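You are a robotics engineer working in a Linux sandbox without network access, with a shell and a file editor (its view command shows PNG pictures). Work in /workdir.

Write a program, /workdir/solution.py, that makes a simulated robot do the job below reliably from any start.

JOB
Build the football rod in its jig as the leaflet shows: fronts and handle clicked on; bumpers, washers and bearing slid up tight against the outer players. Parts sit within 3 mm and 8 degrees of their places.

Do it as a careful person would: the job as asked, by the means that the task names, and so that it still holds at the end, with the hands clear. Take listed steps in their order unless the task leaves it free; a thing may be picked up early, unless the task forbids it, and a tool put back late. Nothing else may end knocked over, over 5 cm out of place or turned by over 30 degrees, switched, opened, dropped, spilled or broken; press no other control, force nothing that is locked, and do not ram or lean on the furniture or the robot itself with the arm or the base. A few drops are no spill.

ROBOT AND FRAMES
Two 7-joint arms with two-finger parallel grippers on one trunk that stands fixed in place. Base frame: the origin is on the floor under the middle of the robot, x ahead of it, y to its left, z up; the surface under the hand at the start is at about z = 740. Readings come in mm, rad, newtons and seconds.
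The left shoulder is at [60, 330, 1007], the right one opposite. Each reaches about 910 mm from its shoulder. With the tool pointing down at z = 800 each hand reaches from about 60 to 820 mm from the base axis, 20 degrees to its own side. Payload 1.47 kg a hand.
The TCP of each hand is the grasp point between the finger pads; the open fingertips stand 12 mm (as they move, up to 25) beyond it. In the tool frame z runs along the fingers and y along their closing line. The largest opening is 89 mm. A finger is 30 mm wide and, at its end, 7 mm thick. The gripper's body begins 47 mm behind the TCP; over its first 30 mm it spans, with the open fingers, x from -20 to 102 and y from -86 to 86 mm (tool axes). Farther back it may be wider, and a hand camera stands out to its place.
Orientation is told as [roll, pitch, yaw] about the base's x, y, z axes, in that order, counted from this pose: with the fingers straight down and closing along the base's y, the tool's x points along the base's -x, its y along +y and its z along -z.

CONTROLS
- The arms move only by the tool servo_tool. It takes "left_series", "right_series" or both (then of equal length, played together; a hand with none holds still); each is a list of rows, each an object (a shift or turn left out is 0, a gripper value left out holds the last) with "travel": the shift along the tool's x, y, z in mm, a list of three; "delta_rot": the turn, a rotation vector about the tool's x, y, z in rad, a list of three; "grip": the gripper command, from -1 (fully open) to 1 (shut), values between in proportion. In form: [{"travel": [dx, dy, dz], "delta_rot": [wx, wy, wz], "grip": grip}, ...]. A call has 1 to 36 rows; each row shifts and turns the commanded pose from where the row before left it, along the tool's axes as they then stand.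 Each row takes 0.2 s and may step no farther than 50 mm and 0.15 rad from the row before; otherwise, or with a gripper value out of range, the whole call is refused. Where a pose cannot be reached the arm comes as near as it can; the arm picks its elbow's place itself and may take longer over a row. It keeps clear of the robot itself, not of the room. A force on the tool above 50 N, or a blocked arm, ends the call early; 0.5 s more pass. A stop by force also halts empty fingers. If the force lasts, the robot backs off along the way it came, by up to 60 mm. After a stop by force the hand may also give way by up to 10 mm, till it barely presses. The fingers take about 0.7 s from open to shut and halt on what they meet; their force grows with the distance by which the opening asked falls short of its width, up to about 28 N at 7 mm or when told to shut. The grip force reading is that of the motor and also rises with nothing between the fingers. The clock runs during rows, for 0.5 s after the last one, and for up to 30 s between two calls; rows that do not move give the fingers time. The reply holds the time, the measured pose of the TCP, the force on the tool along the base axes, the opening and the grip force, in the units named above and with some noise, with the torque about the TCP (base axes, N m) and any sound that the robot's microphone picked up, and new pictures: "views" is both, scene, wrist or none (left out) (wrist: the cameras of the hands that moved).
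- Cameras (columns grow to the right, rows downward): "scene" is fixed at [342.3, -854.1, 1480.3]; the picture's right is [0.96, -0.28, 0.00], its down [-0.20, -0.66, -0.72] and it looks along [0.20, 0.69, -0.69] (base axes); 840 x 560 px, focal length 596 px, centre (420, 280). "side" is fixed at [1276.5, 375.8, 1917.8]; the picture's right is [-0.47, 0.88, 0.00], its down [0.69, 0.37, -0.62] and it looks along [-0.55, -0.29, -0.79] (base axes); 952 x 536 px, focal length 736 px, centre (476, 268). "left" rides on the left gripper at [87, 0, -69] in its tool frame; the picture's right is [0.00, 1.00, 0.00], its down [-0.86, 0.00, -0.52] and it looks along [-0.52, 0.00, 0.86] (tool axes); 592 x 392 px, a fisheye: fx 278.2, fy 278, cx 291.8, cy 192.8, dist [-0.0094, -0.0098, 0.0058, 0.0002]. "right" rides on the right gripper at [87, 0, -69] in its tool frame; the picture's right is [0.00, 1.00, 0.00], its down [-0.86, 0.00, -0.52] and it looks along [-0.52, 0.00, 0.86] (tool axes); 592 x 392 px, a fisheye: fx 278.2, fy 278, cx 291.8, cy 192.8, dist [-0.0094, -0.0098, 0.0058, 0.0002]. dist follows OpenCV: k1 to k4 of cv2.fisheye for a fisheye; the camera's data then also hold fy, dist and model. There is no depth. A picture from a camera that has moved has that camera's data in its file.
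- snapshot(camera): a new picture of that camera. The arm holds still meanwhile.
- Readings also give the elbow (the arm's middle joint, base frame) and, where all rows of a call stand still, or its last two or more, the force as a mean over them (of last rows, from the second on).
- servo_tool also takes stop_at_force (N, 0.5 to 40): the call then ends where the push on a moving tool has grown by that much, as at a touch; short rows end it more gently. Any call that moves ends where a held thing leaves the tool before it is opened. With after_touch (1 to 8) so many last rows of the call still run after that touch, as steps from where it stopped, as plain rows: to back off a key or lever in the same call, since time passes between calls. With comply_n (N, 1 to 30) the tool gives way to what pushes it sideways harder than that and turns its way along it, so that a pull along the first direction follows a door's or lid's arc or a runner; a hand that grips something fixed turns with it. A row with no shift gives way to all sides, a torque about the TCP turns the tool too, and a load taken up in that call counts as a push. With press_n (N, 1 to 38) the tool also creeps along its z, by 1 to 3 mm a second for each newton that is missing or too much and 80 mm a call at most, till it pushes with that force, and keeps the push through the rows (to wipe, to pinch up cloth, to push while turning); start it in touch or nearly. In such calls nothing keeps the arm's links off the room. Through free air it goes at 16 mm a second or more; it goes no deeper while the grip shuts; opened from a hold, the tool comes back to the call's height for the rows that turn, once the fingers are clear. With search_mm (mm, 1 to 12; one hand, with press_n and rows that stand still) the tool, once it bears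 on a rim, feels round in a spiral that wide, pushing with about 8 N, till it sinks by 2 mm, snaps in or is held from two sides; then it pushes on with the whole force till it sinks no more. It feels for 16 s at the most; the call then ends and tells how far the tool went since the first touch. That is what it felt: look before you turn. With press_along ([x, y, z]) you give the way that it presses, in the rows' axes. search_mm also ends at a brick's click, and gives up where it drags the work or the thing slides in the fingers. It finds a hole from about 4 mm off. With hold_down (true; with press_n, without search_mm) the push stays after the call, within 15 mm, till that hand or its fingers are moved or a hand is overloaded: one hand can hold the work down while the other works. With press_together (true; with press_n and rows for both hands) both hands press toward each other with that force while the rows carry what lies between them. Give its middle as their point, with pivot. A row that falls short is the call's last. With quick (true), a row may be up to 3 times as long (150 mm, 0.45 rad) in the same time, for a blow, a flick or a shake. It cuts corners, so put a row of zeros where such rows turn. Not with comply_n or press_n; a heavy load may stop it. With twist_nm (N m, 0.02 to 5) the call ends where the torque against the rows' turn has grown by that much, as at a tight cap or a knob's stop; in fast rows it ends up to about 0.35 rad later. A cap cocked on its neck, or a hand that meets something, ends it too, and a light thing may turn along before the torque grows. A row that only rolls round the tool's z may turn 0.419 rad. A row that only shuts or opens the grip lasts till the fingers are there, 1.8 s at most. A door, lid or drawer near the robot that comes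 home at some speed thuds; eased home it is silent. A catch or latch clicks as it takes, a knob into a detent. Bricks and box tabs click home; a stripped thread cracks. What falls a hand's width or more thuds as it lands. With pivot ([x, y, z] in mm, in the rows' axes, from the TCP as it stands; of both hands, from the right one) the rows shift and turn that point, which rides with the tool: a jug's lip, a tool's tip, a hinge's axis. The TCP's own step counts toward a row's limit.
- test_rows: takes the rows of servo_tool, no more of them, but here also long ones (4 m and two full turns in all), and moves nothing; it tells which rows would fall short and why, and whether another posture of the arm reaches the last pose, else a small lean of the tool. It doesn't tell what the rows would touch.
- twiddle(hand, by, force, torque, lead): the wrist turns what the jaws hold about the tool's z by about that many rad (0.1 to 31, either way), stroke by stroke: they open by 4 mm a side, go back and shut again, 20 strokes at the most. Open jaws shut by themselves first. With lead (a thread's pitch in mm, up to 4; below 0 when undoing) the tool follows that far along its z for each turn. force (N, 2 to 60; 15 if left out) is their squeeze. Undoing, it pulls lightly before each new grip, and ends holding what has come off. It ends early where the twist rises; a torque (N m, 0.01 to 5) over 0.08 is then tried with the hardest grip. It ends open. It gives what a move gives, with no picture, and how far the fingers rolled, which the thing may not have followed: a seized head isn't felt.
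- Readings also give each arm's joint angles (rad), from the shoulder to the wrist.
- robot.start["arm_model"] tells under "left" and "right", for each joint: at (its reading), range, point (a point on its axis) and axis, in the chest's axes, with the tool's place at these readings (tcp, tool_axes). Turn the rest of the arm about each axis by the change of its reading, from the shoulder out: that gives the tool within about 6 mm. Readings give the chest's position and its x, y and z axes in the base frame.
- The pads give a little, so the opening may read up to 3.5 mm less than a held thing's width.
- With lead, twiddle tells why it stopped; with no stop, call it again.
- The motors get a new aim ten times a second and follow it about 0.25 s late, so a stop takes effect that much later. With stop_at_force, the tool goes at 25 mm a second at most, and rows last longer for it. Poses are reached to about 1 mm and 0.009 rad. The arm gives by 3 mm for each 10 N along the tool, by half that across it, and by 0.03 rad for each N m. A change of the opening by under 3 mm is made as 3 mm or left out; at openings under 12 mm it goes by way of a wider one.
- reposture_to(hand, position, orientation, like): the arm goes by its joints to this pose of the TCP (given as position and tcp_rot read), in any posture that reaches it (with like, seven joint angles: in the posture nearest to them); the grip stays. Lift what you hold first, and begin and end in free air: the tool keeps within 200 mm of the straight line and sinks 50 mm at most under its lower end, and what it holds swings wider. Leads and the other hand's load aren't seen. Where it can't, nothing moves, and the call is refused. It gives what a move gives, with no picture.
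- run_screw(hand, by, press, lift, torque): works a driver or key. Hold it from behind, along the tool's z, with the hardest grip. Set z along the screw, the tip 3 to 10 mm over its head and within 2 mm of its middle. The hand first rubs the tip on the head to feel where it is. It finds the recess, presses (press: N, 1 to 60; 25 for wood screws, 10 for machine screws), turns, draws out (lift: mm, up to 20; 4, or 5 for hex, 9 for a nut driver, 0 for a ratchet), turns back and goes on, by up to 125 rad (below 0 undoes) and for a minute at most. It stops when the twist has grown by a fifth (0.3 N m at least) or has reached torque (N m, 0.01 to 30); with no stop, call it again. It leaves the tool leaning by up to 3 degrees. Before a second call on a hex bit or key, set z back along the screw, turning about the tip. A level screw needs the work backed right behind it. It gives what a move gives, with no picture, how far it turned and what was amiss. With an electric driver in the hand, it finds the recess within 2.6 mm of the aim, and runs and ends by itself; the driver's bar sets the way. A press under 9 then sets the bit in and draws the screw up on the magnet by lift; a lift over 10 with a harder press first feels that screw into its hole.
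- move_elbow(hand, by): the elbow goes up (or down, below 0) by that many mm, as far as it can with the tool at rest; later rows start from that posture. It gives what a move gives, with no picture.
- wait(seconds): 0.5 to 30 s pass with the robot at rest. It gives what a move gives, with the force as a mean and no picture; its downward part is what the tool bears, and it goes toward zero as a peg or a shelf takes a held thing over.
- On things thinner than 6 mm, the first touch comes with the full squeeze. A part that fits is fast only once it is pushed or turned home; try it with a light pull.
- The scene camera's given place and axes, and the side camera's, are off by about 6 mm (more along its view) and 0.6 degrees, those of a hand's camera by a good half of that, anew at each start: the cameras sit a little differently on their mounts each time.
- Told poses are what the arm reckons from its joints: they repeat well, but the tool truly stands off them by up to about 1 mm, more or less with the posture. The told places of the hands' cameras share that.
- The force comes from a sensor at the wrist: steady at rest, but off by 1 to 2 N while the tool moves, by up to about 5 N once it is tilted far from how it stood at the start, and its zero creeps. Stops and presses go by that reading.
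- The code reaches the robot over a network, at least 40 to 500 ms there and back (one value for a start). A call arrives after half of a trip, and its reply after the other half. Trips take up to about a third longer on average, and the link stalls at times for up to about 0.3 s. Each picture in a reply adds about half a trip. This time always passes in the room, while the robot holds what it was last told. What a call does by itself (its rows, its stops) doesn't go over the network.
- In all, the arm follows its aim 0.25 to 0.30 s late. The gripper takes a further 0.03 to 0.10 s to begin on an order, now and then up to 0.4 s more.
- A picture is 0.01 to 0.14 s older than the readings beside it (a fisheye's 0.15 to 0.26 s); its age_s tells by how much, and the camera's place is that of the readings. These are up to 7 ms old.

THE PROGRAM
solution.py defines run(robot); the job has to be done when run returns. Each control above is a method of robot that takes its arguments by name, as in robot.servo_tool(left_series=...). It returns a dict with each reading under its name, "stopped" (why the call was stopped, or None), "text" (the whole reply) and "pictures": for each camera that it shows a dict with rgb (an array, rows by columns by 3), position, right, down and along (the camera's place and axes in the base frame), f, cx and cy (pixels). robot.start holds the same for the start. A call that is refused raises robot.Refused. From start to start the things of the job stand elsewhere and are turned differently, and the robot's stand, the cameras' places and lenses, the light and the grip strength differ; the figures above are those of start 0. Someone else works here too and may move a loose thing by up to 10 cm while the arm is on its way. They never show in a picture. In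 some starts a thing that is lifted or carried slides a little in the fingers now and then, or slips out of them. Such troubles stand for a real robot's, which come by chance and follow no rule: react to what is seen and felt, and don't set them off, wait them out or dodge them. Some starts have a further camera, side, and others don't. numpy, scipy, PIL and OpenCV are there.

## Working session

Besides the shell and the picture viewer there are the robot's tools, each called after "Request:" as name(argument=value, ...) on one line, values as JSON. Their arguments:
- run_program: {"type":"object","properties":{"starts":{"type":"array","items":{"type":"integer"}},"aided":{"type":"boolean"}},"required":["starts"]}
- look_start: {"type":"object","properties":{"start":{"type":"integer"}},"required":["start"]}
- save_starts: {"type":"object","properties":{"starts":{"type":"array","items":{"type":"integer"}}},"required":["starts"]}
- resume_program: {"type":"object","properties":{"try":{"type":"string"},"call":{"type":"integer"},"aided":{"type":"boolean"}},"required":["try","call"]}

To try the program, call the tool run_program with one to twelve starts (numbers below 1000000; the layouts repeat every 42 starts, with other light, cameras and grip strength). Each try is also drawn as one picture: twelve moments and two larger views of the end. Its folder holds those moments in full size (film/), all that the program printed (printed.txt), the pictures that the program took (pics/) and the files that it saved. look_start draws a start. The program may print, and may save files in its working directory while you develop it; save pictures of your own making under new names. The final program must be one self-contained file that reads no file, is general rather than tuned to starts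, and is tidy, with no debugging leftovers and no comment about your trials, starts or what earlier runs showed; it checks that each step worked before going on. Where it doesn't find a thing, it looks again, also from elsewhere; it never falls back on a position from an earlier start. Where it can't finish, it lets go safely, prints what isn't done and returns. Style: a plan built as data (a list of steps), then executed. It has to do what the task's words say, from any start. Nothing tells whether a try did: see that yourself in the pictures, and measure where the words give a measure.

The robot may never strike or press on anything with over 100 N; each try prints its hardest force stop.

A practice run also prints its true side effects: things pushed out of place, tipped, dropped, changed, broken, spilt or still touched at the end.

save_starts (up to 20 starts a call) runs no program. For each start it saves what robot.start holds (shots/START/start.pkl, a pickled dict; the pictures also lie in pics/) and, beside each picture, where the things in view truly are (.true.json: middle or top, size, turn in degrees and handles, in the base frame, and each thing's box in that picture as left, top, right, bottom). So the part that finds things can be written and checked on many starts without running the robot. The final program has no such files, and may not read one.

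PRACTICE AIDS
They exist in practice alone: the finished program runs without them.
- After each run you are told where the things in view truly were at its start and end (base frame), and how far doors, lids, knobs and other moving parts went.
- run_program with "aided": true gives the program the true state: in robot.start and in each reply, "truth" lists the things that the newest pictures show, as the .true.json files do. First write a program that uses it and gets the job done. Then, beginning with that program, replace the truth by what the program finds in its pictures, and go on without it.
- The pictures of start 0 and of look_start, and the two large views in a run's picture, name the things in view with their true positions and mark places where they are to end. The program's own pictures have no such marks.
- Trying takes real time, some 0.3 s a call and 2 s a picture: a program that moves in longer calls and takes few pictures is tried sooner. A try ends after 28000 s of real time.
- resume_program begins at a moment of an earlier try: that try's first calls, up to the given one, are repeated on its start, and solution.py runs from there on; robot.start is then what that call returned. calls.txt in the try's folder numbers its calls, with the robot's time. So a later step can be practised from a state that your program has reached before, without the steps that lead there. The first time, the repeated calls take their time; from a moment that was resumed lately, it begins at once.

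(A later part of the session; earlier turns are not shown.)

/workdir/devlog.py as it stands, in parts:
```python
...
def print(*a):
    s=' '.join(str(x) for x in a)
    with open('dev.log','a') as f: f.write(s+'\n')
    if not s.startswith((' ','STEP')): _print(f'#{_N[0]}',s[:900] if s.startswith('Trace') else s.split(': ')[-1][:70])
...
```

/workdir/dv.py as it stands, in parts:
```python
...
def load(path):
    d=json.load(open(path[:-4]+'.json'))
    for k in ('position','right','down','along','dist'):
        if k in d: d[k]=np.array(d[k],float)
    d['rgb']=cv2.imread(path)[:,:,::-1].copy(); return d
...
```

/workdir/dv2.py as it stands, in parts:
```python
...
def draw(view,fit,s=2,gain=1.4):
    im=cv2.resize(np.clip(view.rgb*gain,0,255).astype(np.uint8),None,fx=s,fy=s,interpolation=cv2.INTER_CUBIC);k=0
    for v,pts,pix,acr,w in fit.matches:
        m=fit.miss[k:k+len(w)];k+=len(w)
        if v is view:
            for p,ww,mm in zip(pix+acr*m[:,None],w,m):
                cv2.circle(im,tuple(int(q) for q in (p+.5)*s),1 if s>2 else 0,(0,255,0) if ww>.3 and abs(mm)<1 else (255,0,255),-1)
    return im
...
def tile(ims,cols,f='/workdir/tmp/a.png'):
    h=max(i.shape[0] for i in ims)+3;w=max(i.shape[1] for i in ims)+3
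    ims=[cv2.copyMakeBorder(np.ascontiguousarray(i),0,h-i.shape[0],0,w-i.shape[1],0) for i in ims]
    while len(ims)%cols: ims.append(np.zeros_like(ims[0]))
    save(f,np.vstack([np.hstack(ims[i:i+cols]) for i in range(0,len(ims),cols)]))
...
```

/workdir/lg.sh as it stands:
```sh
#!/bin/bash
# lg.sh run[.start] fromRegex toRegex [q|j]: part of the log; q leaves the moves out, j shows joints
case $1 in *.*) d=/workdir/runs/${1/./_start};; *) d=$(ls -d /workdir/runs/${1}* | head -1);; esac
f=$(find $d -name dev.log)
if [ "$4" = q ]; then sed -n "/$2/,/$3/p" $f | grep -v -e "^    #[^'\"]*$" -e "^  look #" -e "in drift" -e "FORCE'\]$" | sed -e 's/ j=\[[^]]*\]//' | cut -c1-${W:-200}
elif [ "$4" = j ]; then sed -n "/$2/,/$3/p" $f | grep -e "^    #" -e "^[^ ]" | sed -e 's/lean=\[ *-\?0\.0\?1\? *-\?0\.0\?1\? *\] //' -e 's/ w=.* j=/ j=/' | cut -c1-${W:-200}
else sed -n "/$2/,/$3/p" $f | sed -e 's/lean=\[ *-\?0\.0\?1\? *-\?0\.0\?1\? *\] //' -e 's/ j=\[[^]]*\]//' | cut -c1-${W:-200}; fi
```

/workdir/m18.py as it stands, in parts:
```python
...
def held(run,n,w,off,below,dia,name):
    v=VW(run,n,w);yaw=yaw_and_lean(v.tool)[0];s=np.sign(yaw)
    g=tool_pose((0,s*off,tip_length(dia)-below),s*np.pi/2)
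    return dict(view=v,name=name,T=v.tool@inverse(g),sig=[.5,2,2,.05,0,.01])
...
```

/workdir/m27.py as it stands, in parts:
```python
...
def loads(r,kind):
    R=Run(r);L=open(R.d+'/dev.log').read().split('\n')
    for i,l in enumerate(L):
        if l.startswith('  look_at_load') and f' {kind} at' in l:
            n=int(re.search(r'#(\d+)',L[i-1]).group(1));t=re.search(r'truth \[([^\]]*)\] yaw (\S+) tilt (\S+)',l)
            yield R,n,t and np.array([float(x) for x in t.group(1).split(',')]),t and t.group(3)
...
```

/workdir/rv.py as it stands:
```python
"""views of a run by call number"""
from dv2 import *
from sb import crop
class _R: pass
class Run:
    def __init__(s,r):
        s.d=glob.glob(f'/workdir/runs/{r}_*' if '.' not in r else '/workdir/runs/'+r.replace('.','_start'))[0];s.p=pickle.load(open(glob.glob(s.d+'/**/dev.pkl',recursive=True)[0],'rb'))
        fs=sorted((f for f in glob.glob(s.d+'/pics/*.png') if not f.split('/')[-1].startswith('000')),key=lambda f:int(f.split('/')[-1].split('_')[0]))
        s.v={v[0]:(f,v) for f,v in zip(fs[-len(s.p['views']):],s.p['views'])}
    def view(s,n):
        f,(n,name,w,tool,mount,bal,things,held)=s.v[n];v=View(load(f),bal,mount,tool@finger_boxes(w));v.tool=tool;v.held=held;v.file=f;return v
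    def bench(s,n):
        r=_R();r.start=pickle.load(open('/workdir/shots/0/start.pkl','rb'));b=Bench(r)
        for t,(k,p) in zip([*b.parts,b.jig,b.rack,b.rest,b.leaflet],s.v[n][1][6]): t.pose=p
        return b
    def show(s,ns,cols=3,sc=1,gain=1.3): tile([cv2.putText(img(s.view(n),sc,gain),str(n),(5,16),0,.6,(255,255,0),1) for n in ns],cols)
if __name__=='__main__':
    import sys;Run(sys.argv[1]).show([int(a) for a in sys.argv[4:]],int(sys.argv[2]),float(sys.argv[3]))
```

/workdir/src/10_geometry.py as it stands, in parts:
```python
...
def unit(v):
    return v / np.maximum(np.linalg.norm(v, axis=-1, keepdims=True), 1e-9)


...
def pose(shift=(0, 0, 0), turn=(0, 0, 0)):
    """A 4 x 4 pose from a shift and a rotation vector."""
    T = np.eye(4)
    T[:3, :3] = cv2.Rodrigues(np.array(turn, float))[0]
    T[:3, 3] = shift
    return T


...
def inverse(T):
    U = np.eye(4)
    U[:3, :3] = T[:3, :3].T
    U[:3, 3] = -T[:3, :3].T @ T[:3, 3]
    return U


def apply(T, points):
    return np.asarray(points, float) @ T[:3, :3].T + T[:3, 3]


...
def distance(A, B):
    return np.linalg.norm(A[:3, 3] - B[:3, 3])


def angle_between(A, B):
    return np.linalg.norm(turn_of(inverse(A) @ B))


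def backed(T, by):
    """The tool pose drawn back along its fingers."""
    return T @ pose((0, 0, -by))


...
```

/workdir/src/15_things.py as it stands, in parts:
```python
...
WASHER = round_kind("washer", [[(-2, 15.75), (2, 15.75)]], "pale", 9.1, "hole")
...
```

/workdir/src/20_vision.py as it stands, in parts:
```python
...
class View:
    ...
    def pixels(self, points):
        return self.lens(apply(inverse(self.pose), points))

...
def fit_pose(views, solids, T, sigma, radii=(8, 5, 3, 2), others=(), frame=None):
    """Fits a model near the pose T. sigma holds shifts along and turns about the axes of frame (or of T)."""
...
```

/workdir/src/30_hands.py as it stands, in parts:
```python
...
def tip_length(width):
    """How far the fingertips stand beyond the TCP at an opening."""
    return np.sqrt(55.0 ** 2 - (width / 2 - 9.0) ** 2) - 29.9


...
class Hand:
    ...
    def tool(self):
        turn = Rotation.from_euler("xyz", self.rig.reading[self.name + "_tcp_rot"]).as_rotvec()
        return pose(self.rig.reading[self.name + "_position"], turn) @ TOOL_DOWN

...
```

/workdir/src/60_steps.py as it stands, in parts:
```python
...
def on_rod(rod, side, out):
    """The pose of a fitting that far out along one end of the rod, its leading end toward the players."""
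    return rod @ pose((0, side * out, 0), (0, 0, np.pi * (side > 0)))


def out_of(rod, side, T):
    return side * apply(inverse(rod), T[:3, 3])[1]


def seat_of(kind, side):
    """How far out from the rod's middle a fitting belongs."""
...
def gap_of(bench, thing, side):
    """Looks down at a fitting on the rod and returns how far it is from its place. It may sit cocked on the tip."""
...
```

```bash
cd /workdir; W=170 ./lg.sh 033.129 "look #401" "#452" | sed -e 's/ g=[0-9.]*//' | head -80
```

```text
  look #401 left by look_at_load/g w=31.2
  look_at_load: [0.68 0.69 0.86] in tool [-11.5   0.5  32.7] washer at [544.1 369.  796.5] x[-1.   -0.01  0.  ] y[ 0.01 -1.   -0.  ] 
  fit rod in fit_rod a=0.67/60 d=[ 0.3 -0.  -0. ] [ 0. -0.  0.] at [546.5 -24.8 795.6] 
  fit rod in fit_rod a=0.67/60 d=[ 0.3 -0.  -0. ] [ 0. -0.  0.] at [546.5 -24.8 795.6] 
    #402 762s l n=1  p=[545.3 367.0 828.4] yaw=1.58 lean=[-0.8 -0. ] w=31.2 F=[-1.5 1.8 0.6] 
    #403 764s l n=7 saf p=[545.7 360.5 829.0] yaw=1.58 lean=[-0.8  -0.01] w=31.2 F=[-1.8 2.6 0.5] ['stopped in row 6 (left hand): FORCE']
    #404 767s l n=8  p=[545.7 374.7 827.5] yaw=1.57 lean=[-0.81  0.  ] w=31.2 F=[-1.6 1.7 0.8] 
    #405 769s l n=8  p=[545.2 384.5 826.6] yaw=1.57 lean=[-0.81  0.01] w=31.2 F=[-1.2 1.8 0.8] 
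  look #406 left by look_at_load/g w=31.2
  look_at_load: [0.61 0.65 0.83] in tool [-13.4   0.6  32.6] washer at [544.3 370.2 794.4] x[-1.  0.  0.] y[-0. -1.  0.] 
  fit rod in fit_rod a=0.67/58 d=[ 0.1 -0.  -0. ] [ 0. -0.  0.] at [546.1 -24.8 795.6] 
  fit rod in fit_rod a=0.67/58 d=[ 0.1  0.  -0. ] [ 0. -0.  0.] at [546.1 -24.7 795.6] 
    #407 771s l n=1  p=[543.4 365.6 827.3] yaw=1.58 lean=[-0.81  0.01] w=31.2 F=[-1.8 1.8 0.5] 
    #408 772s l n=1  p=[543.1 365.3 827.6] yaw=1.58 lean=[-0.81  0.  ] w=31.2 F=[-1.7 1.7 0.7] 
    #409 773s l n=1  p=[544.2 365.7 828.7] yaw=1.58 lean=[-0.81  0.  ] w=31.2 F=[-1.6 1.7 0.6] 
    #410 774s l n=1  p=[542.9 365.1 827.3] yaw=1.58 lean=[-0.81  0.01] w=31.2 F=[-1.6 1.8 0.7] 
    #411 776s l n=7 saf p=[543.9 361.0 827.7] yaw=1.58 lean=[-0.81  0.01] w=31.2 F=[-1.6 2.7 0.9] ['stopped in row 5 (left hand): FORCE']
    #412 778s l n=7  p=[544.0 373.9 827.9] yaw=1.57 lean=[-0.8 -0. ] w=31.2 F=[-1.7 1.7 0.6] 
    #413 780s l n=5  p=[544.7 383.2 828.2] yaw=1.58 lean=[-0.81 -0.01] w=31.2 F=[-1.5 1.8 0.8] 
  look #414 left by look_at_load/g w=31.2
  look_at_load: [0.51 0.6  0.91] in tool [-16.    0.5  37.9] washer at [544.3 367.  790.4] x[-1.   -0.01 -0.01] y[ 0.01 -1.    0.05] 
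  fit rod in fit_rod a=0.62/58 d=[-2.3 -0.2 -0. ] [ 0.  0. -0.] at [545.9 -25.  795.7] 
  fit rod in fit_rod a=0.62/61 d=[ 0. -0. -0.] [ 0. -0. -0.] at [545.8 -24.8 795.7] 
    #415 782s l n=1  p=[546.5 366.0 833.2] yaw=1.59 lean=[-0.76 -0.  ] w=31.2 F=[-1.8 2.4 0.3] 
    #416 783s l n=1  p=[547.1 365.0 834.4] yaw=1.58 lean=[-0.75 -0.  ] w=31.2 F=[-1.4 1.6 0.6] 
    #417 784s l n=1  p=[547.1 365.0 834.4] yaw=1.58 lean=[-0.75 -0.  ] w=31.2 F=[-1.3 1.8 0.5] 
    #418 785s l n=1  p=[547.6 366.2 834.4] yaw=1.58 lean=[-0.75 -0.  ] w=31.2 F=[-1.4 1.7 0.5] 
    #419 787s l n=7 saf p=[547.2 352.7 835.1] yaw=1.58 lean=[-0.75 -0.  ] w=31.2 F=[-1.9 1.6 2.5] 
    #420 788s l n=2  p=[546.9 351.7 835.0] yaw=1.58 lean=[-0.76  0.  ] w=31.2 F=[-1.4 3.0 3.4] 
    #421 789s l n=1  p=[546.4 348.5 835.2] yaw=1.59 lean=[-0.76  0.  ] w=31.2 F=[-1.7 2.4 2.1] 
    #422 791s l n=5 saf p=[547.4 341.5 835.1] yaw=1.58 lean=[-0.75 -0.01] w=31.2 F=[-1.5 3.2 3.3] 
    #423 792s l n=3 saf p=[546.9 336.6 834.7] yaw=1.58 lean=[-0.76  0.  ] w=31.2 F=[-1.3 3.1 3.2] 
    #424 794s l n=2  p=[546.6 332.5 835.0] yaw=1.58 lean=[-0.76  0.  ] w=31.2 F=[-1.8 1.3 1.6] 
    #425 795s l n=2  p=[547.7 332.1 835.0] yaw=1.59 lean=[-0.75 -0.  ] w=31.2 F=[-1.9 2.9 3.3] 
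    #426 796s l n=1  p=[547.8 329.8 835.1] yaw=1.58 lean=[-0.75  0.  ] w=31.2 F=[-1.5 3.0 3.4] 
    #427 797s l n=3 saf p=[547.3 327.5 835.2] yaw=1.58 lean=[-0.75 -0.01] w=31.2 F=[-1.5 7.2 3.2] 
    #428 798s l n=2  p=[547.2 327.6 835.1] yaw=1.58 lean=[-0.76 -0.01] w=31.2 F=[-0.7 4.2 3.3] 
    #429 799s l n=1  p=[547.0 327.8 835.0] yaw=1.58 lean=[-0.76 -0.  ] w=31.2 F=[-1.2 3.0 3.8] 
    #430 800s l n=1  p=[546.8 328.3 834.1] yaw=1.58 lean=[-0.76  0.  ] w=40.1 F=[-1.4 2.0 0.6] 
    #431 802s l n=3  p=[546.8 358.5 866.9] yaw=1.58 lean=[-0.76  0.  ] w=40.1 F=[-1.5 1.5 0.7] 
    #432 806s l n=16  p=[508.3 313.8 867.4] yaw=3.14 w=60.0 F=[-0.1 0.2 0.0] 
  look #433 left by look_at/gap_of w=60.0
  fit jig in drift a=0.97/125 d=[-0.4 -0.7 -0.3] [-0. -0. -0.] at [531.6  85.  739.4] 
  fit jig in drift a=0.97/125 d=[-0.4 -0.7 -0.3] [-0. -0. -0.] at [531.6  85.  739.4] 
    #434 808s l n=1  p=[508.6 313.9 867.5] yaw=3.14 w=60.0 F=[-0.2 0.2 -0.2] 
  look #435 left by look_at/gap_of w=60.0
  fit jig in drift a=0.98/125 d=[ 0.2 -0.6 -0.3] [-0. -0. -0.] at [532.1  85.1 739.3] 
  fit jig in drift a=0.98/125 d=[ 0.2 -0.6 -0.3] [-0. -0. -0.] at [532.1  85.1 739.3] 
  gap_of: -0.4 best 0.98 n=1 
STEP 16 slide the right washer on after call 435 t=808 cpu=86
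  plan_grasp: left washer [334. 298.] cost 3.08 tool [  0. -26.  -4.] [ 1.3 -0.   0. ] yaw -1.6 open 46.0
    #436 814s l n=20  p=[330.1 305.8 811.6] yaw=-1.05 lean=[-0.23 -0.13] w=46.1 F=[-0.2 0.5 0.0] 
  look #437 left by take/relay w=46.1
  fit washer in refit a=0.82/88 d=[-0.3  1.  -0. ] [0. 0. 0.] at [333.5 299.3 742. ] 
  fit washer in refit a=0.82/88 d=[-0.3  1.  -0. ] [0. 0. 0.] at [333.5 299.3 742. ] 
    #438 816s l n=1  p=[330.1 305.5 807.0] yaw=-1.04 lean=[-0.23 -0.14] w=46.1 F=[-0.2 0.5 0.0] 
    #439 818s l n=6 saf p=[336.2 295.7 766.0] yaw=-1.05 lean=[-0.23 -0.14] w=46.1 F=[-0.1 1.0 1.4] ['stopped in row 6 (left hand): FORCE']
    #440 820s l n=1  p=[334.5 295.7 767.2] yaw=-1.05 lean=[-0.23 -0.13] w=0.0 F=[0.0 0.4 0.6] ['stopped in row 1 (left hand): the force on the tool passed its limi
    #441 821s l n=1  p=[334.5 295.4 767.6] yaw=-1.04 lean=[-0.23 -0.13] w=24.7 F=[-1.5 0.0 3.4] 
    #442 822s l n=3  p=[328.8 306.2 810.5] yaw=-1.04 lean=[-0.23 -0.13] w=24.7 F=[-0.3 0.5 -0.2] 
    #443 827s l n=20  p=[335.1 299.6 915.5] yaw=3.14 w=60.0 F=[0.0 0.0 0.0] 
  look #444 left by look_at/search w=60.0
  candidates: [[417.0, 261.0, 742.0], [417.0, 261.0, 742.0], [417.0, 263.0, 753.0]] (1s)
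    #445 830s l n=3  p=[387.6 261.4 833.7] yaw=3.14 w=60.0 F=[-0.3 -0.1 0.4] 
  look #446 left by look_at/examine w=60.0
    #447 833s l n=8  p=[395.4 281.0 832.5] yaw=2.40 w=60.0 F=[0.2 0.1 -0.1] 
  look #448 left by look_at/examine w=60.0
  fit rack in examine a=0.00/0 d=[0. 0. 0.] [0. 0. 0.] at [642.9  -3.4 740. ] 
  fit rest in examine a=0.00/0 d=[0. 0. 0.] [0. 0. 0.] at [720.4  44.7 740. ] 
  examine: washer at [417.  260.7 742. ] x[1.   0.03 0.  ] y[ 0. -0. -1.]  (3s)
slide the right washer on: the fingers shut on 0 mm, not on the washer
    #449 839s l n=7  p=[509.2 270.5 905.7] yaw=-3.14 w=60.0 F=[0.0 0.1 -0.2] 
  look #450 left by look_at/keep_seated w=60.0
    #451 840s l n=2  p=[508.7 270.7 979.2] yaw=-3.14 w=60.0 F=[-0.4 0.0 -0.5] 
    #452 swing left p=[330. 480. 981.]
```

```bash
cd /workdir; grep "look #" runs/033_start129/dev.log | sed -n '/#433/,/#520/p' | cut -c1-60 | tr '\n' ';'; python rv.py 033.129 3 1 387 414 433 437 444 450; W=170 ./lg.sh 033.129 "#452" "max() it" q| sed -e 's/ g=[0-9.]*//' | head -40; grep "#440" runs/033_start129/dev.log | cut -c100-
```

```text
  look #433 left by look_at/gap_of w=60.0;  look #435 left by look_at/gap_of w=60.0;  look #437 left by take/relay w=46.1;  look #444 left by look_at/search w=60.0;  look #446 left by look_at/examine w=60.0;  look #448 left by look_at/examine w=60.0;  look #450 left by look_at/keep_seated w=60.0;  look #456 right by look_at/keep_seated w=60.0;  look #460 right by take/fetch w=46.1;  look #467 right by look_at_load/g w=31.9;  look #481 right by look_at/gap_of w=59.5;  look #487 left by look_at/keep_seated w=60.0;  look #493 right by look_at/keep_seated w=59.5;  look #497 right by look_at/gap_of w=59.5;  look #503 left by look_at/keep_seated w=60.0;  look #509 right by look_at/keep_seated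 w=59.5;  look #513 right by look_at/gap_of w=59.5;  look #519 left by look_at/keep_seated w=60.0;  look #525 right by look_at/keep_seated w=59.5;  look #529 right by look_at/gap_of w=59.5;  look #535 left by look_at/keep_seated w=60.0;  look #541 right by look_at/keep_seated w=59.5;  look #545 right by look_at/gap_of w=59.5;  look #551 left by look_at/keep_seated w=60.0;  look #557 right by look_at/keep_seated w=59.5;  look #561 right by look_at/gap_of w=59.5;  look #567 left by look_at/keep_seated w=60.0;  look #573 right by look_at/keep_seated w=59.5;  look #577 right by look_at/gap_of w=59.5;  look #583 left by look_at/keep_seated w=60.0;  look #589 right by look_at/keep_seated w=59.5;  look #593 right by look_at/gap_of w=59.5;  look #599 left by look_at/keep_seated w=60.0;  look #605 right by look_at/keep_seated w=59.5;  look #609 right by look_at/gap_of w=59.5;  plan_grasp: right washer [417. 261.] cost 3.27 tool [  0. -26.  -4.] [ 1.3 -0.   0. ] yaw -1.6 open 46.0
  fit washer in refit a=0.85/87 d=[-0.2  0.5 -0. ] [-0.  0. -0.] at [416.7 261.1 742. ] 
  fit washer in refit a=0.85/87 d=[-0.2  0.5 -0. ] [-0.   0.  -0.1] at [416.7 261.2 742. ] 
  look_at_load: [0.96 0.95 0.96] in tool [10.3  0.4 24.1] washer at [ 550.5 -418.7  793.5] x[1.   0.01 0.  ] y[-0.01  1.    0.  ]  (1s)
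  fit rod in fit_rod a=0.97/151 d=[-3.6 -1.2 -0.1] [-0.   0.  -0.1] at [545.7 -25.9 795.5] 
  fit rod in fit_rod a=0.97/151 d=[-1.2 -1.2 -0.2] [-0.   0.  -0.1] at [545.7 -25.9 795.5] 
slide the right washer on: max() iterable argument is empty
] j=[0.0 -0.2 0.1 3.0 0.9 0.3 1.4] ['stopped in row 1 (left hand): the force on the tool passed its limit at 52 N (the readings are from after the ']
```

View /workdir/tmp/a.png

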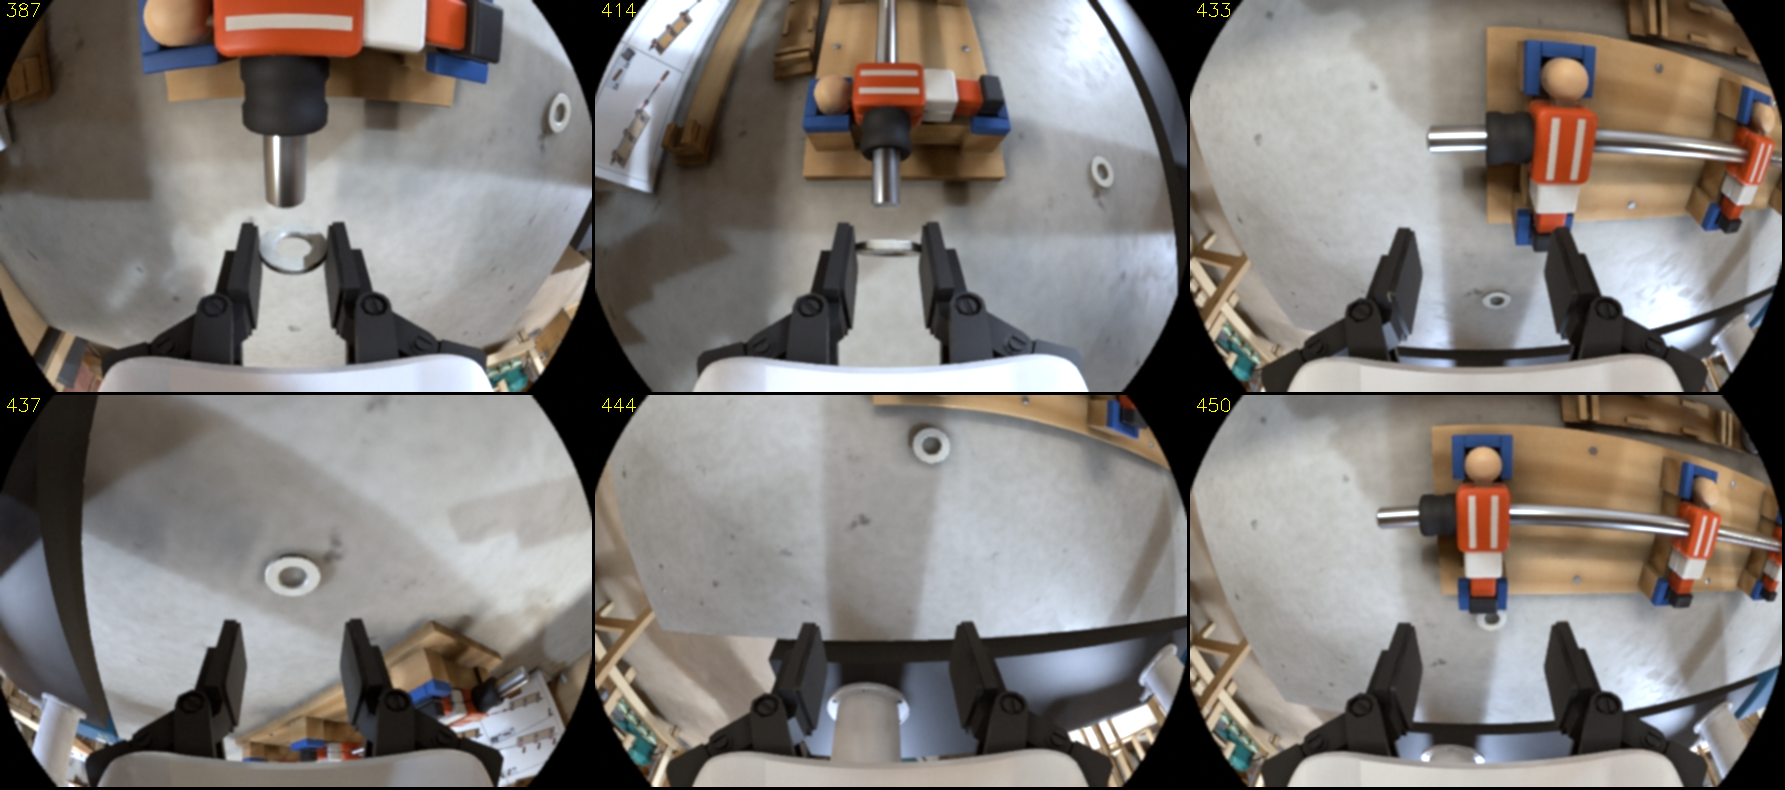

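```bash
cd /workdir; cat > m70.py <<'EOF'
from rv import *
import dv2
R=Run('033.129');ims=[]
def zoom(v,f,c,r=55,s=6):
    im=draw(v,f,s,1.2);x,y=(np.array(c)*s).astype(int);return im[max(y-r*s*2//3,0):y+r*s*2//3,x-r*s:x+r*s]
for n in (299,387):
    b=R.bench(n);v=R.view(n);T=v.tool@v.held;pads=backed(v.tool,-18)
    f=fit_pose([v],WASHER.solids,T,(1.5,1,.25,.003,.008,.01),(8,5,3,2),(),pads);print(n,v.held[:3,3],f.agreement,f.count,(inverse(v.tool)@f.pose)[:3,3])
    ims.append(zoom(v,f,v.pixels(T[:3,3])))
    f=fit_pose([v],WASHER.solids,T,(1e-3,)*3+(1e-5,)*3,(2,),(),pads);ims.append(zoom(v,f,v.pixels(T[:3,3])))
bf=dv2.best_fit
for n in (433,435):
    b=R.bench(n);v=R.view(n);t=min((t for t in b.fittings if t.kind is WASHER),key=lambda t:distance(t.pose,on_rod(b.rod.pose,1,340)));A=[]
    def spy(*a): f=bf(*a);A.append(f);return f
    dv2.look_at=lambda *a,**k:v;dv2.best_fit=spy;dv2.search=lambda *a:None
    try: g=dv2.gap_of(b,t,1)
    except Exception as e: g=e
    print(n,g,[(round(f.agreement,2),f.count,round(out_of(b.rod.pose,1,f.pose)-seat_of(WASHER,1),1)) for f in A]);ims.append(zoom(v,A[-1],v.pixels(A[-1].pose[:3,3])))
tile(ims,3)
EOF
python m70.py; grep -n "def tile" -A8 sb.py dv2.py dv.py | head -12
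```

```text
299 [ 2.55854898  0.         20.60977857] 0.45263157894736844 95 [ 3.14705088  0.21984519 20.64155669]
387 [ 2.7016055  0.        20.7062389] 0.38 100 [ 3.98652462  0.87162011 20.75965811]
433 the washer is not on the rod [(np.float64(0.97), 125, np.float64(-229.7)), (np.float64(0.97), 125, np.float64(-229.7)), (np.float64(0.49), 45, np.float64(-1.0)), (np.float64(0.51), 45, np.float64(-1.0)), (np.float64(0.21), 38, np.float64(23.1)), (np.float64(0.51), 45, np.float64(-1.0)), (np.float64(0.97), 125, np.float64(-229.7)), (np.float64(0.97), 125, np.float64(-229.7)), (np.float64(0.49), 45, np.float64(-1.0)), (np.float64(0.51), 45, np.float64(-1.0)), (np.float64(0.21), 38, np.float64(23.1)), (np.float64(0.51), 45, np.float64(-1.0))]
435 -0.4459718298767257 [(np.float64(0.98), 125, np.float64(-229.6)), (np.float64(0.98), 125, np.float64(-229.6)), (np.float64(0.6), 45, np.float64(-1.0)), (np.float64(0.58), 45, np.float64(-1.0)), (np.float64(0.26), 42, np.float64(20.4)), (np.float64(0.6), 45, np.float64(-1.1))]
dv2.py:21:def tile(ims,cols,f='/workdir/tmp/a.png'):
dv2.py-22-    h=max(i.shape[0] for i in ims)+3;w=max(i.shape[1] for i in ims)+3
dv2.py-23-    ims=[cv2.copyMakeBorder(np.ascontiguousarray(i),0,h-i.shape[0],0,w-i.shape[1],0) for i in ims]
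dv2.py-24-    while len(ims)%cols: ims.append(np.zeros_like(ims[0]))
dv2.py-25-    save(f,np.vstack([np.hstack(ims[i:i+cols]) for i in range(0,len(ims),cols)]))
dv2.py-26-CAM=pose((87,0,-69));CAM[:3,:3]=np.array([[0,1,0],[-.8556,0,-.5177],[-.5177,0,.8556]]).T
dv2.py-27-def VW(run,n,w):
dv2.py-28-    v=V0(run,n);v.tool=v.told@inverse(CAM);v.blockers=list(v.tool@finger_boxes(w));return v
dv2.py-29-def wire(im,v,boxes,s,col=(0,255,255)):
```

View /workdir/tmp/a.png

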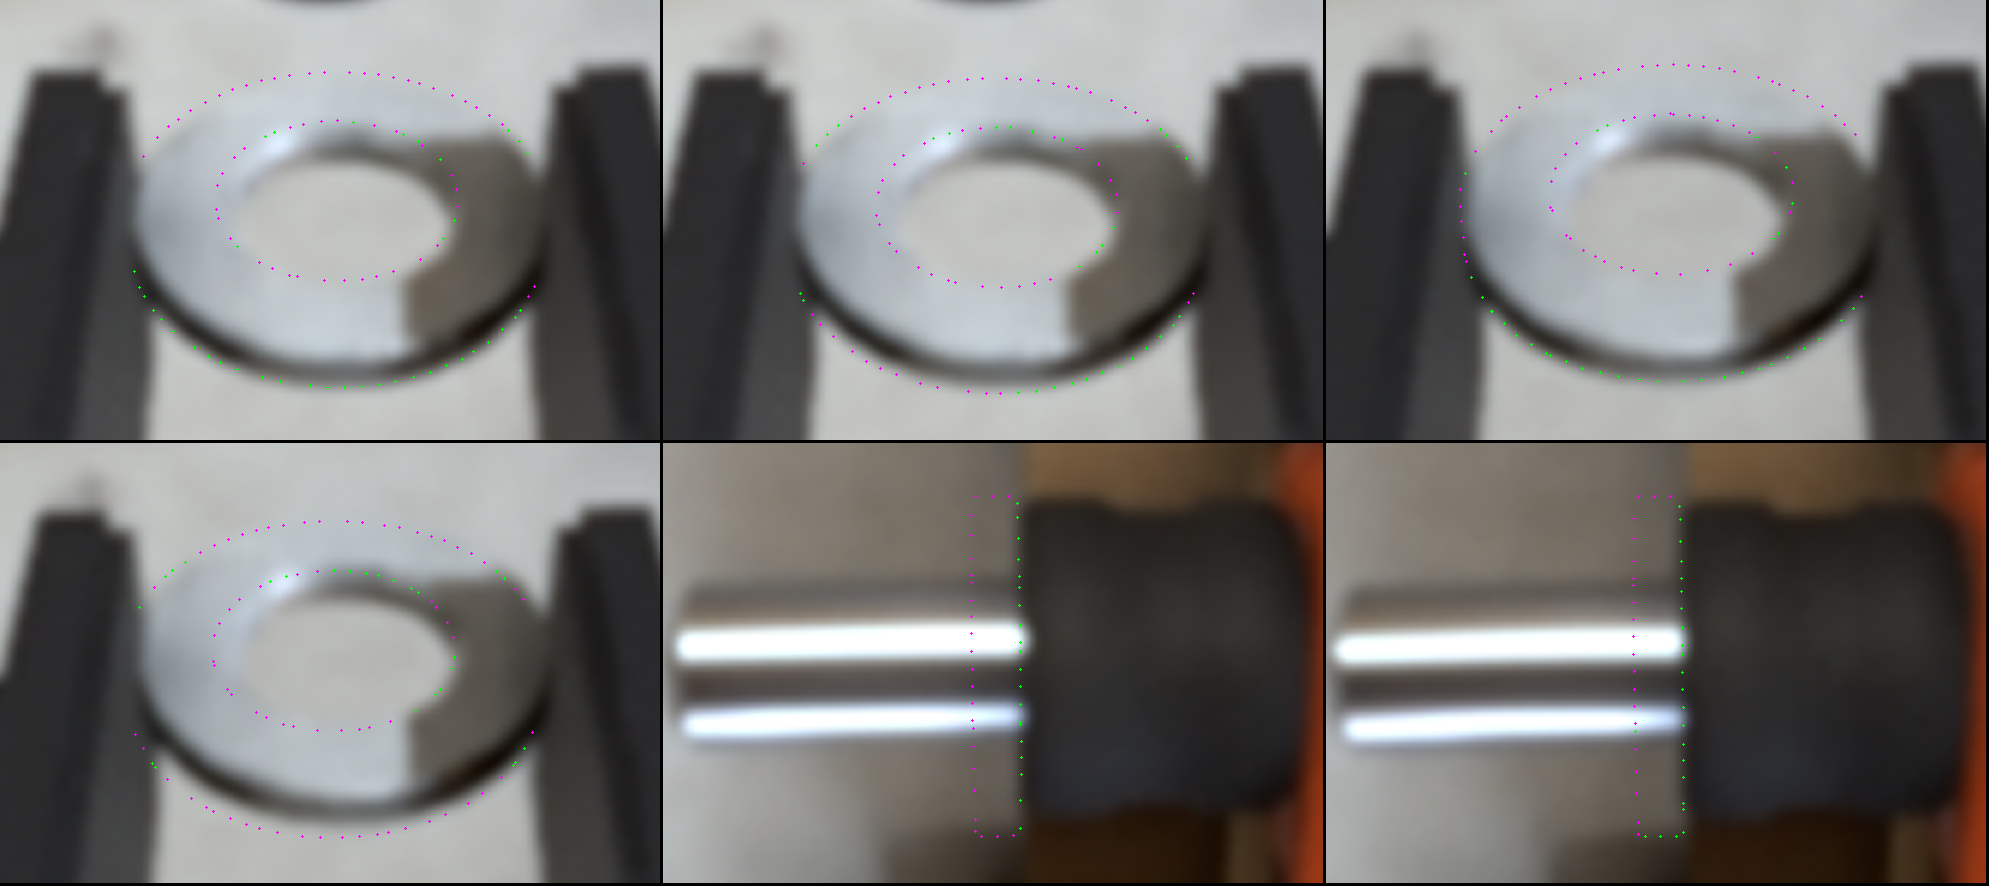

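```bash
cd /workdir; head -3 m6[3-8].py | cut -c1-200; cat m66.py; ls runs | cut -d_ -f1 | uniq -c | tr '\n' ' '; nproc
```

```text
==> m63.py <==
from rv import *
ims=[]
for r,ns in (('032.93',None),('032.102',None)):

==> m64.py <==
"""look_at_load: all starts' fits, saved for choosing offline"""
from rv import *
import re,sys,multiprocessing as mp

==> m65.py <==
from dv2 import *
import collections,sys
D=pickle.load(open('/workdir/tmp/loads.pkl','rb'))

==> m66.py <==
from rv import *
from m65 import D,choose
ims=[]

==> m67.py <==
from m65 import *
def choose2(x,k=0.075):
    c=apply(x['P'],x['c0']);ray=unit(c-x['eye']);sc=lambda f:f[0]

==> m68.py <==
from rv import *
import re,sys
for d in sorted(glob.glob('/workdir/runs/028_*')+glob.glob('/workdir/runs/032_*')):
from rv import *
from m65 import D,choose
ims=[]
def over(v,T,k,s=4):
    im=img(v,s,1.5);e=model_edges(v,k.solids,T,(),1.5)
    for p in v.pixels(apply(T,e[0])): cv2.circle(im,tuple(int(q) for q in (p+.5)*s),1,(0,255,0),-1)
    return im
for r,n in (('032.102',567),('032.86',379),('032.99',450)):
    R=Run(r);v=R.view(n);x=next(x for x in D if x['n']==n and x['run']==r.replace('.','_start'))
    c=v.pixels(x['P'][:3,3]).astype(int);f,_=choose(x,lambda k,d:0)
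    for T in (x['g'][0][0][1],f[1]):
        ims.append(over(v,T,BEARING)[(c[1]-62)*4:(c[1]+55)*4,(c[0]-62)*4:(c[0]+62)*4])
tile(ims[::2]+ims[1::2],3)
      1 002       1 003       1 004       1 005       1 006       1 007       1 008       1 009       1 010       1 011       1 012       1 013       1 014       3 015       4 016       1 017       1 018       4 019       8 020       6 021       8 022       1 023       6 024       6 025       5 026       8 027      12 028       1 029       1 030       1 031      12 032      12 033 2
```

```bash
cd /workdir; cat m64.py m65.py m67.py; ls -la tmp/loads.pkl
```

```text
"""look_at_load: all starts' fits, saved for choosing offline"""
from rv import *
import re,sys,multiprocessing as mp
def job(d):
    out=[]
    try: R=Run(d.split('/')[-1].replace('_start','.'))
    except Exception as e: return out
    log=open(d+'/dev.log').read()
    for n in map(int,re.findall(r'look #(\d+) \w+ by look_at_load',log)):
      try:
        if n not in R.v: continue
        f,(n,name,w,tool,mount,bal,things,held)=R.v[n]
        if held is None: continue
        b=R.bench(n);v=R.view(n);P=tool@held
        thing=min((t for t in b.parts if t.pose is not None),key=lambda t:distance(t.pose,P))
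        tr=[t for t in (R.p.get('truth',{}).get(n) or []) if t['name'].endswith(thing.kind.name)]
        c0=(0,0,7 if thing.kind in(BACK,FRONT) else 0)
        t=min(tr,key=lambda t:np.linalg.norm(apply(P,c0)-t['centre'])) if tr else None
        pads,others=backed(tool,-18),b.boxes(thing)
        sq=w/(2*BUMPER.radius) if thing.kind is BUMPER else 1
        solids,in_pads=composite([(thing.kind,np.diag([sq,1,1,1]))]),inverse(pads)@P
        def moved(xs,zs,turns,sigma):
            fs=[fit_pose([v],solids,pads@pose((x,0,z),turn*Y)@in_pads,sigma,(12,8,5,3,2)[len(turns)==1:],others,pads) for x,z,turn in product(xs,zs,turns)]
            return [(f.agreement,f.pose,f.count) for f in fs]
        g=[moved([0],[0],[0],(1.5,1,.25,.003,.008,.01)),moved((-4,0,4),(-4,0,4),[0],(2.5,1,2.5,.003,.008,.01)),moved((-7,0,7),(-6,0,6),(-.3,0,.3),(4,1,4,.01,.12,.02))]
        g.append(moved((-16,-8,0,8,16),(-24,-18,-12,0,10),(-.7,0,.7),(4,1,4,.01,.2,.02)) if max(a[0] for a in g[1]+g[2])<.72 else [])
        out.append(dict(run=d.split('/')[-1],n=n,kind=thing.kind.name,P=P,tool=tool,eye=v.eye,c0=c0,truth=t,g=g,w=w))
      except Exception as e: print(d,n,repr(e)[:80])
    return out
if __name__=='__main__':
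    cv2.setNumThreads(1)
    ds=[d for d in sorted(glob.glob('/workdir/runs/0[123]*')) if d.split('/')[-1]>='018' and glob.glob(d+'/dev.pkl')]
    with mp.Pool(int(sys.argv[1])) as p: r=sum(p.map(job,ds,1),[])
    pickle.dump(r,open('/workdir/tmp/loads.pkl','wb'));print(len(ds),len(r),sum(x['truth'] is not None for x in r))
from dv2 import *
import collections,sys
D=pickle.load(open('/workdir/tmp/loads.pkl','rb'))
def choose(x,pen):
    P=x['P'];c=apply(P,x['c0']);ray=unit(c-x['eye'])
    def sc(f): return f[0]-pen(x['kind'],abs((apply(f[1],x['c0'])-c)@ray))
    best,slid,turned=(max(g,key=sc) for g in x['g'][:3])
    if x['g'][3]: turned=max([turned,*x['g'][3]],key=sc)
    for f,m in ((slid,.08),(turned,.05 if angle_between(turned[1],best[1])>.07 else .25)):
        if sc(f)>sc(best)+m and f[0]>.55: best=f
    return best,ray
if __name__=='__main__':
  np.set_printoptions(suppress=True,precision=1)
  for k in ('washer','bumper','bearing','handle','back','front'):
    xs=[x for x in D if x['kind']==k];print(k,len(xs),sum(x['truth'] is not None for x in xs))
    for x in xs:
        f,ray=choose(x,lambda k,d:0);c=apply(x['P'],x['c0']);d=apply(f[1],x['c0'])-c
        t=None if x['truth'] is None else np.array(x['truth']['centre'])-c
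        if np.linalg.norm(d)>2.5 or t is not None and np.linalg.norm(t)>3:
            s=lambda d:f'ray {d@ray:5.1f} across {np.linalg.norm(d-(d@ray)*ray):4.1f}'
            if k in sys.argv[1:]: print(' ',x['run'][1:].replace('_start','.'),x['n'],f"{x['g'][0][0][0]:.2f}>{f[0]:.2f}",s(d),f'turn {angle_between(f[1],x["P"]):.2f}','' if t is None else '| true '+s(t))
from m65 import *
def choose2(x,k=0.075):
    c=apply(x['P'],x['c0']);ray=unit(c-x['eye']);sc=lambda f:f[0]
    best,slid,turned=(max(g,key=sc) for g in x['g'][:3])
    if x['g'][3]: turned=max([turned,*x['g'][3]],key=sc)
    found=best[0]>.55
    for f,m in ((slid,.08),(turned,.05 if angle_between(turned[1],best[1])>.07 else .25)):
        d=f[1][:3,3]-x['P'][:3,3];doubt=k*found*max(abs(d@ray)-np.linalg.norm(np.cross(d,ray)),0)
        if f[0]>max(best[0]+m+doubt,.55): best=f
    return best,ray
for x in D:
    f,ray=choose2(x);o,_=choose(x,lambda k,d:0);c=apply(x['P'],x['c0']);d=apply(f[1],x['c0'])-c
    s=lambda d:f'ray {d@ray:5.1f} across {np.linalg.norm(d-(d@ray)*ray):4.1f}'
    t=None if x['truth'] is None else np.array(x['truth']['centre'])-c
    if np.linalg.norm(d)>2.5 or (t is not None and f is not o): print(x['kind'],x['run'][1:].replace('_start','.'),x['n'],f"{x['g'][0][0][0]:.2f}>{f[0]:.2f}",s(d),f'turn {angle_between(f[1],x["P"]):.2f}','' if t is None else '| true '+s(t),'changed'*(f is not o))
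-rw-r--r-- 1 agent agent 4145264 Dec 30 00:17 tmp/loads.pkl
```

```bash
cd /workdir; sed -e "s#runs/0\[123\]\*#runs/033*#; s#tmp/loads.pkl#tmp/loads2.pkl#" m64.py > m64b.py; time python m64b.py 2
cat > m71.py <<'EOF'
from dv2 import *
import sys
D=pickle.load(open('/workdir/tmp/loads.pkl','rb'))+pickle.load(open('/workdir/tmp/loads2.pkl','rb'))
def old(x):
    c=apply(x['P'],x['c0']);ray=unit(c-x['eye']);sc=lambda f:f[0]
    best,slid,turned=(max(g,key=sc) for g in x['g'][:3])
    if x['g'][3]: turned=max([turned,*x['g'][3]],key=sc)
    found=best[0]>.55
    for f,m in ((slid,.08),(turned,.05 if angle_between(turned[1],best[1])>.07 else .25)):
        d=f[1][:3,3]-x['P'][:3,3];doubt=.075*found*max(abs(d@ray)-np.linalg.norm(np.cross(d,ray)),0)
        if f[0]>max(best[0]+m+doubt,.55): best=f
    return best
def new(x,k=float(sys.argv[1]),lim=float(sys.argv[2])):
    ray=unit(x['P'][:3,3]-x['eye']);best=x['g'][0][0];a0=best[0]
    def merit(f):
        d=f[1][:3,3]-x['P'][:3,3];beyond=(inverse(x['tool'])@f[1])[2,3]-tip_length(x['w'])
        return f[0]-k*a0*max(abs(d@ray)-np.linalg.norm(np.cross(d,ray)),0)-(x['kind'] not in('back','front','handle') and beyond>lim)-(f[0]<.55)
    slid,turned=max(x['g'][1],key=merit),max(x['g'][2]+x['g'][3],key=merit)
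    for f,m in ((slid,.08),(turned,.05 if angle_between(turned[1],best[1])>.07 else .25)):
        if merit(f)>best[0]+m: best=f
    return best
np.set_printoptions(suppress=True,precision=1);eo=[];en=[]
for x in D:
    o,f=old(x),new(x);c=apply(x['P'],x['c0']);it=lambda T:(inverse(x['tool'])@T)[[0,2],3]
    t=None if x['truth'] is None else np.array(x['truth']['centre'])
    if t is not None: eo.append(np.linalg.norm(apply(o[1],x['c0'])-t));en.append(np.linalg.norm(apply(f[1],x['c0'])-t))
    if distance(o[1],f[1])>1.2 or angle_between(o[1],f[1])>.06:
        print(x['kind'],x['run'][1:].replace('_start','.'),x['n'],f"{x['g'][0][0][0]:.2f} prior",it(x['P']),f'old {o[0]:.2f}',it(o[1]),f'{angle_between(o[1],x["P"]):.2f} new {f[0]:.2f}',it(f[1]),f'{angle_between(f[1],x["P"]):.2f}','' if t is None else f'err {eo[-1]:.1f} > {en[-1]:.1f}')
print(len(D),len(eo),np.mean(eo),np.mean(en))
b=[((inverse(x['tool'])@pose(x['truth']['centre']))[2,3]-tip_length(x['w']),x['kind']) for x in D if x['truth'] is not None and x['kind'] in('washer','bumper','bearing')];print([(round(float(a),1),k) for a,k in sorted(b)[-6:]])
EOF
python m71.py 0.1 1.5
```

```text
12 152 0
front 19.12 205 0.71 prior [13.3 27.7] old 0.79 [13.4 29.2] 0.01 new 0.71 [14.  27.8] 0.00 
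bearing 19.2 449 0.71 prior [ 0.6 16.6] old 0.71 [ 2.2 16.5] 0.00 new 0.80 [ 1.2 20.3] 0.14 
handle 19.4 427 0.69 prior [-1.3 15.3] old 0.85 [-2.4 17.5] 0.01 new 0.81 [-0.4 16.6] 0.01 
bumper 19.6 324 0.62 prior [-15.6  24. ] old 0.98 [-12.7  20.7] 0.33 new 0.93 [-14.3  22.1] 0.36 
back 21.1 127 0.63 prior [-8.1 26.8] old 0.74 [-7.8 25.1] 0.01 new 0.72 [-8.7 26. ] 0.00 err 1.8 > 1.5
washer 21.8 358 0.65 prior [ 2.4 20.6] old 0.65 [ 2.6 20.7] 0.00 new 0.87 [ 1.5 22.1] 0.00 err 1.8 > 1.9
handle 21.8 1636 0.45 prior [-0.7 15.3] old 0.83 [-3.7 20.5] 0.01 new 0.81 [-1.3 19.8] 0.01 err 3.0 > 1.3
washer 28.45 321 0.53 prior [-2.7 15.4] old 0.80 [ 1.2 10.8] 0.00 new 0.63 [-2.7 15.5] 0.00 
back 28.49 48 0.70 prior [-8.4 26.7] old 0.70 [-9.4 26.6] 0.01 new 0.81 [-8.  25.5] 0.00 
washer 28.55 351 0.65 prior [ 2.6 21.4] old 0.65 [ 2.7 21.4] 0.00 new 0.80 [ 2.  22.5] 0.00 
handle 28.55 462 0.62 prior [ 0.4 15. ] old 0.85 [-0.6 17. ] 0.01 new 0.79 [ 1.3 16.1] 0.01 
washer 28.56 291 0.46 prior [ 3.2 21.2] old 0.60 [-1.4 23.2] 0.16 new 0.46 [ 3.3 21.2] 0.00 
bearing 28.57 404 0.64 prior [-0.2 16.2] old 0.86 [-1.9 20.9] 0.13 new 0.75 [-0.2 19.6] 0.15 
washer 28.58 340 0.70 prior [ 2.6 21.9] old 0.70 [ 3.2 21.9] 0.00 new 0.80 [ 2.3 23.1] 0.00 
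handle 28.59 417 0.65 prior [ 0.1 15.3] old 0.65 [ 0.6 15.5] 0.01 new 0.82 [-0.  17.2] 0.01 
handle 28.61 472 0.66 prior [ 0.  15.5] old 0.66 [-0.2 15.7] 0.00 new 0.80 [-0.6 16.8] 0.01 
bumper 32.102 347 0.85 prior [ 6. 18.] old 0.85 [ 5.  18.1] 0.00 new 0.93 [ 4.7 18.1] 0.19 
washer 32.102 464 0.53 prior [-18.4  27.2] old 0.63 [-23.   31.6] 0.00 new 0.53 [-17.3  27.3] 0.00 
handle 32.87 481 0.70 prior [-0.1 15.7] old 0.70 [ 0.  15.8] 0.00 new 0.78 [-0.4 16.9] 0.01 
back 32.93 112 0.63 prior [-7.9 26.2] old 0.63 [-8.2 26.1] 0.00 new 0.79 [-7.  25.2] 0.00 
front 32.94 160 0.64 prior [11.1 26.5] old 0.64 [10.6 26.4] 0.00 new 0.73 [11.1 25.1] 0.00 
washer 32.99 381 0.63 prior [ 2.5 20.1] old 0.63 [ 2.9 20.1] 0.00 new 0.79 [ 1.8 21.5] 0.00 
washer 33.129 299 0.45 prior [ 2.6 20.6] old 0.63 [-7.2 28.7] 0.11 new 0.55 [ 0.1 20.9] 0.19 
washer 33.129 307 0.11 prior [-7.2 28.7] old 0.86 [-3.7 27.1] 0.52 new 0.11 [-7.2 28.7] 0.00 
washer 33.129 323 0.63 prior [-3.  27.1] old 0.72 [-3.3 26.8] 0.00 new 0.87 [-1.7 23.6] 0.23 
washer 33.129 387 0.38 prior [ 2.7 20.7] old 0.62 [-7.1 29.3] 0.13 new 0.57 [-0.4 22.3] 0.19 
washer 33.129 395 0.21 prior [-7.1 29.3] old 0.76 [-11.6  32.7] 0.68 new 0.67 [ 3.8 20.5] 0.47 
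washer 33.129 414 0.51 prior [-13.4  32.6] old 0.91 [-16.   37.9] 0.05 new 0.51 [-12.4  32.6] 0.00 
bumper 33.131 253 0.86 prior [10.  18.2] old 0.86 [ 8.5 18.2] 0.00 new 0.96 [ 8.6 17.6] 0.17 
handle 33.137 432 0.68 prior [-0.2 15.6] old 0.68 [ 0.5 15.8] 0.01 new 0.83 [-0.  17.2] 0.01 
bearing 33.139 410 0.76 prior [ 0.2 15.8] old 0.76 [ 1.3 15.8] 0.00 new 0.82 [ 0.7 18.9] 0.15 
washer 33.143 341 0.68 prior [ 3.1 20.9] old 0.68 [ 3.2 20.9] 0.00 new 0.84 [ 2.2 22.2] 0.00 
655 84 1.2013536346241576 1.176406882877908
[(-3.7, 'washer'), (-3.6, 'washer'), (-3.6, 'washer'), (-3.4, 'washer'), (-3.2, 'washer'), (-2.0, 'washer')]
real	7m44.413s
user	15m8.174s
sys	0m6.772s
```

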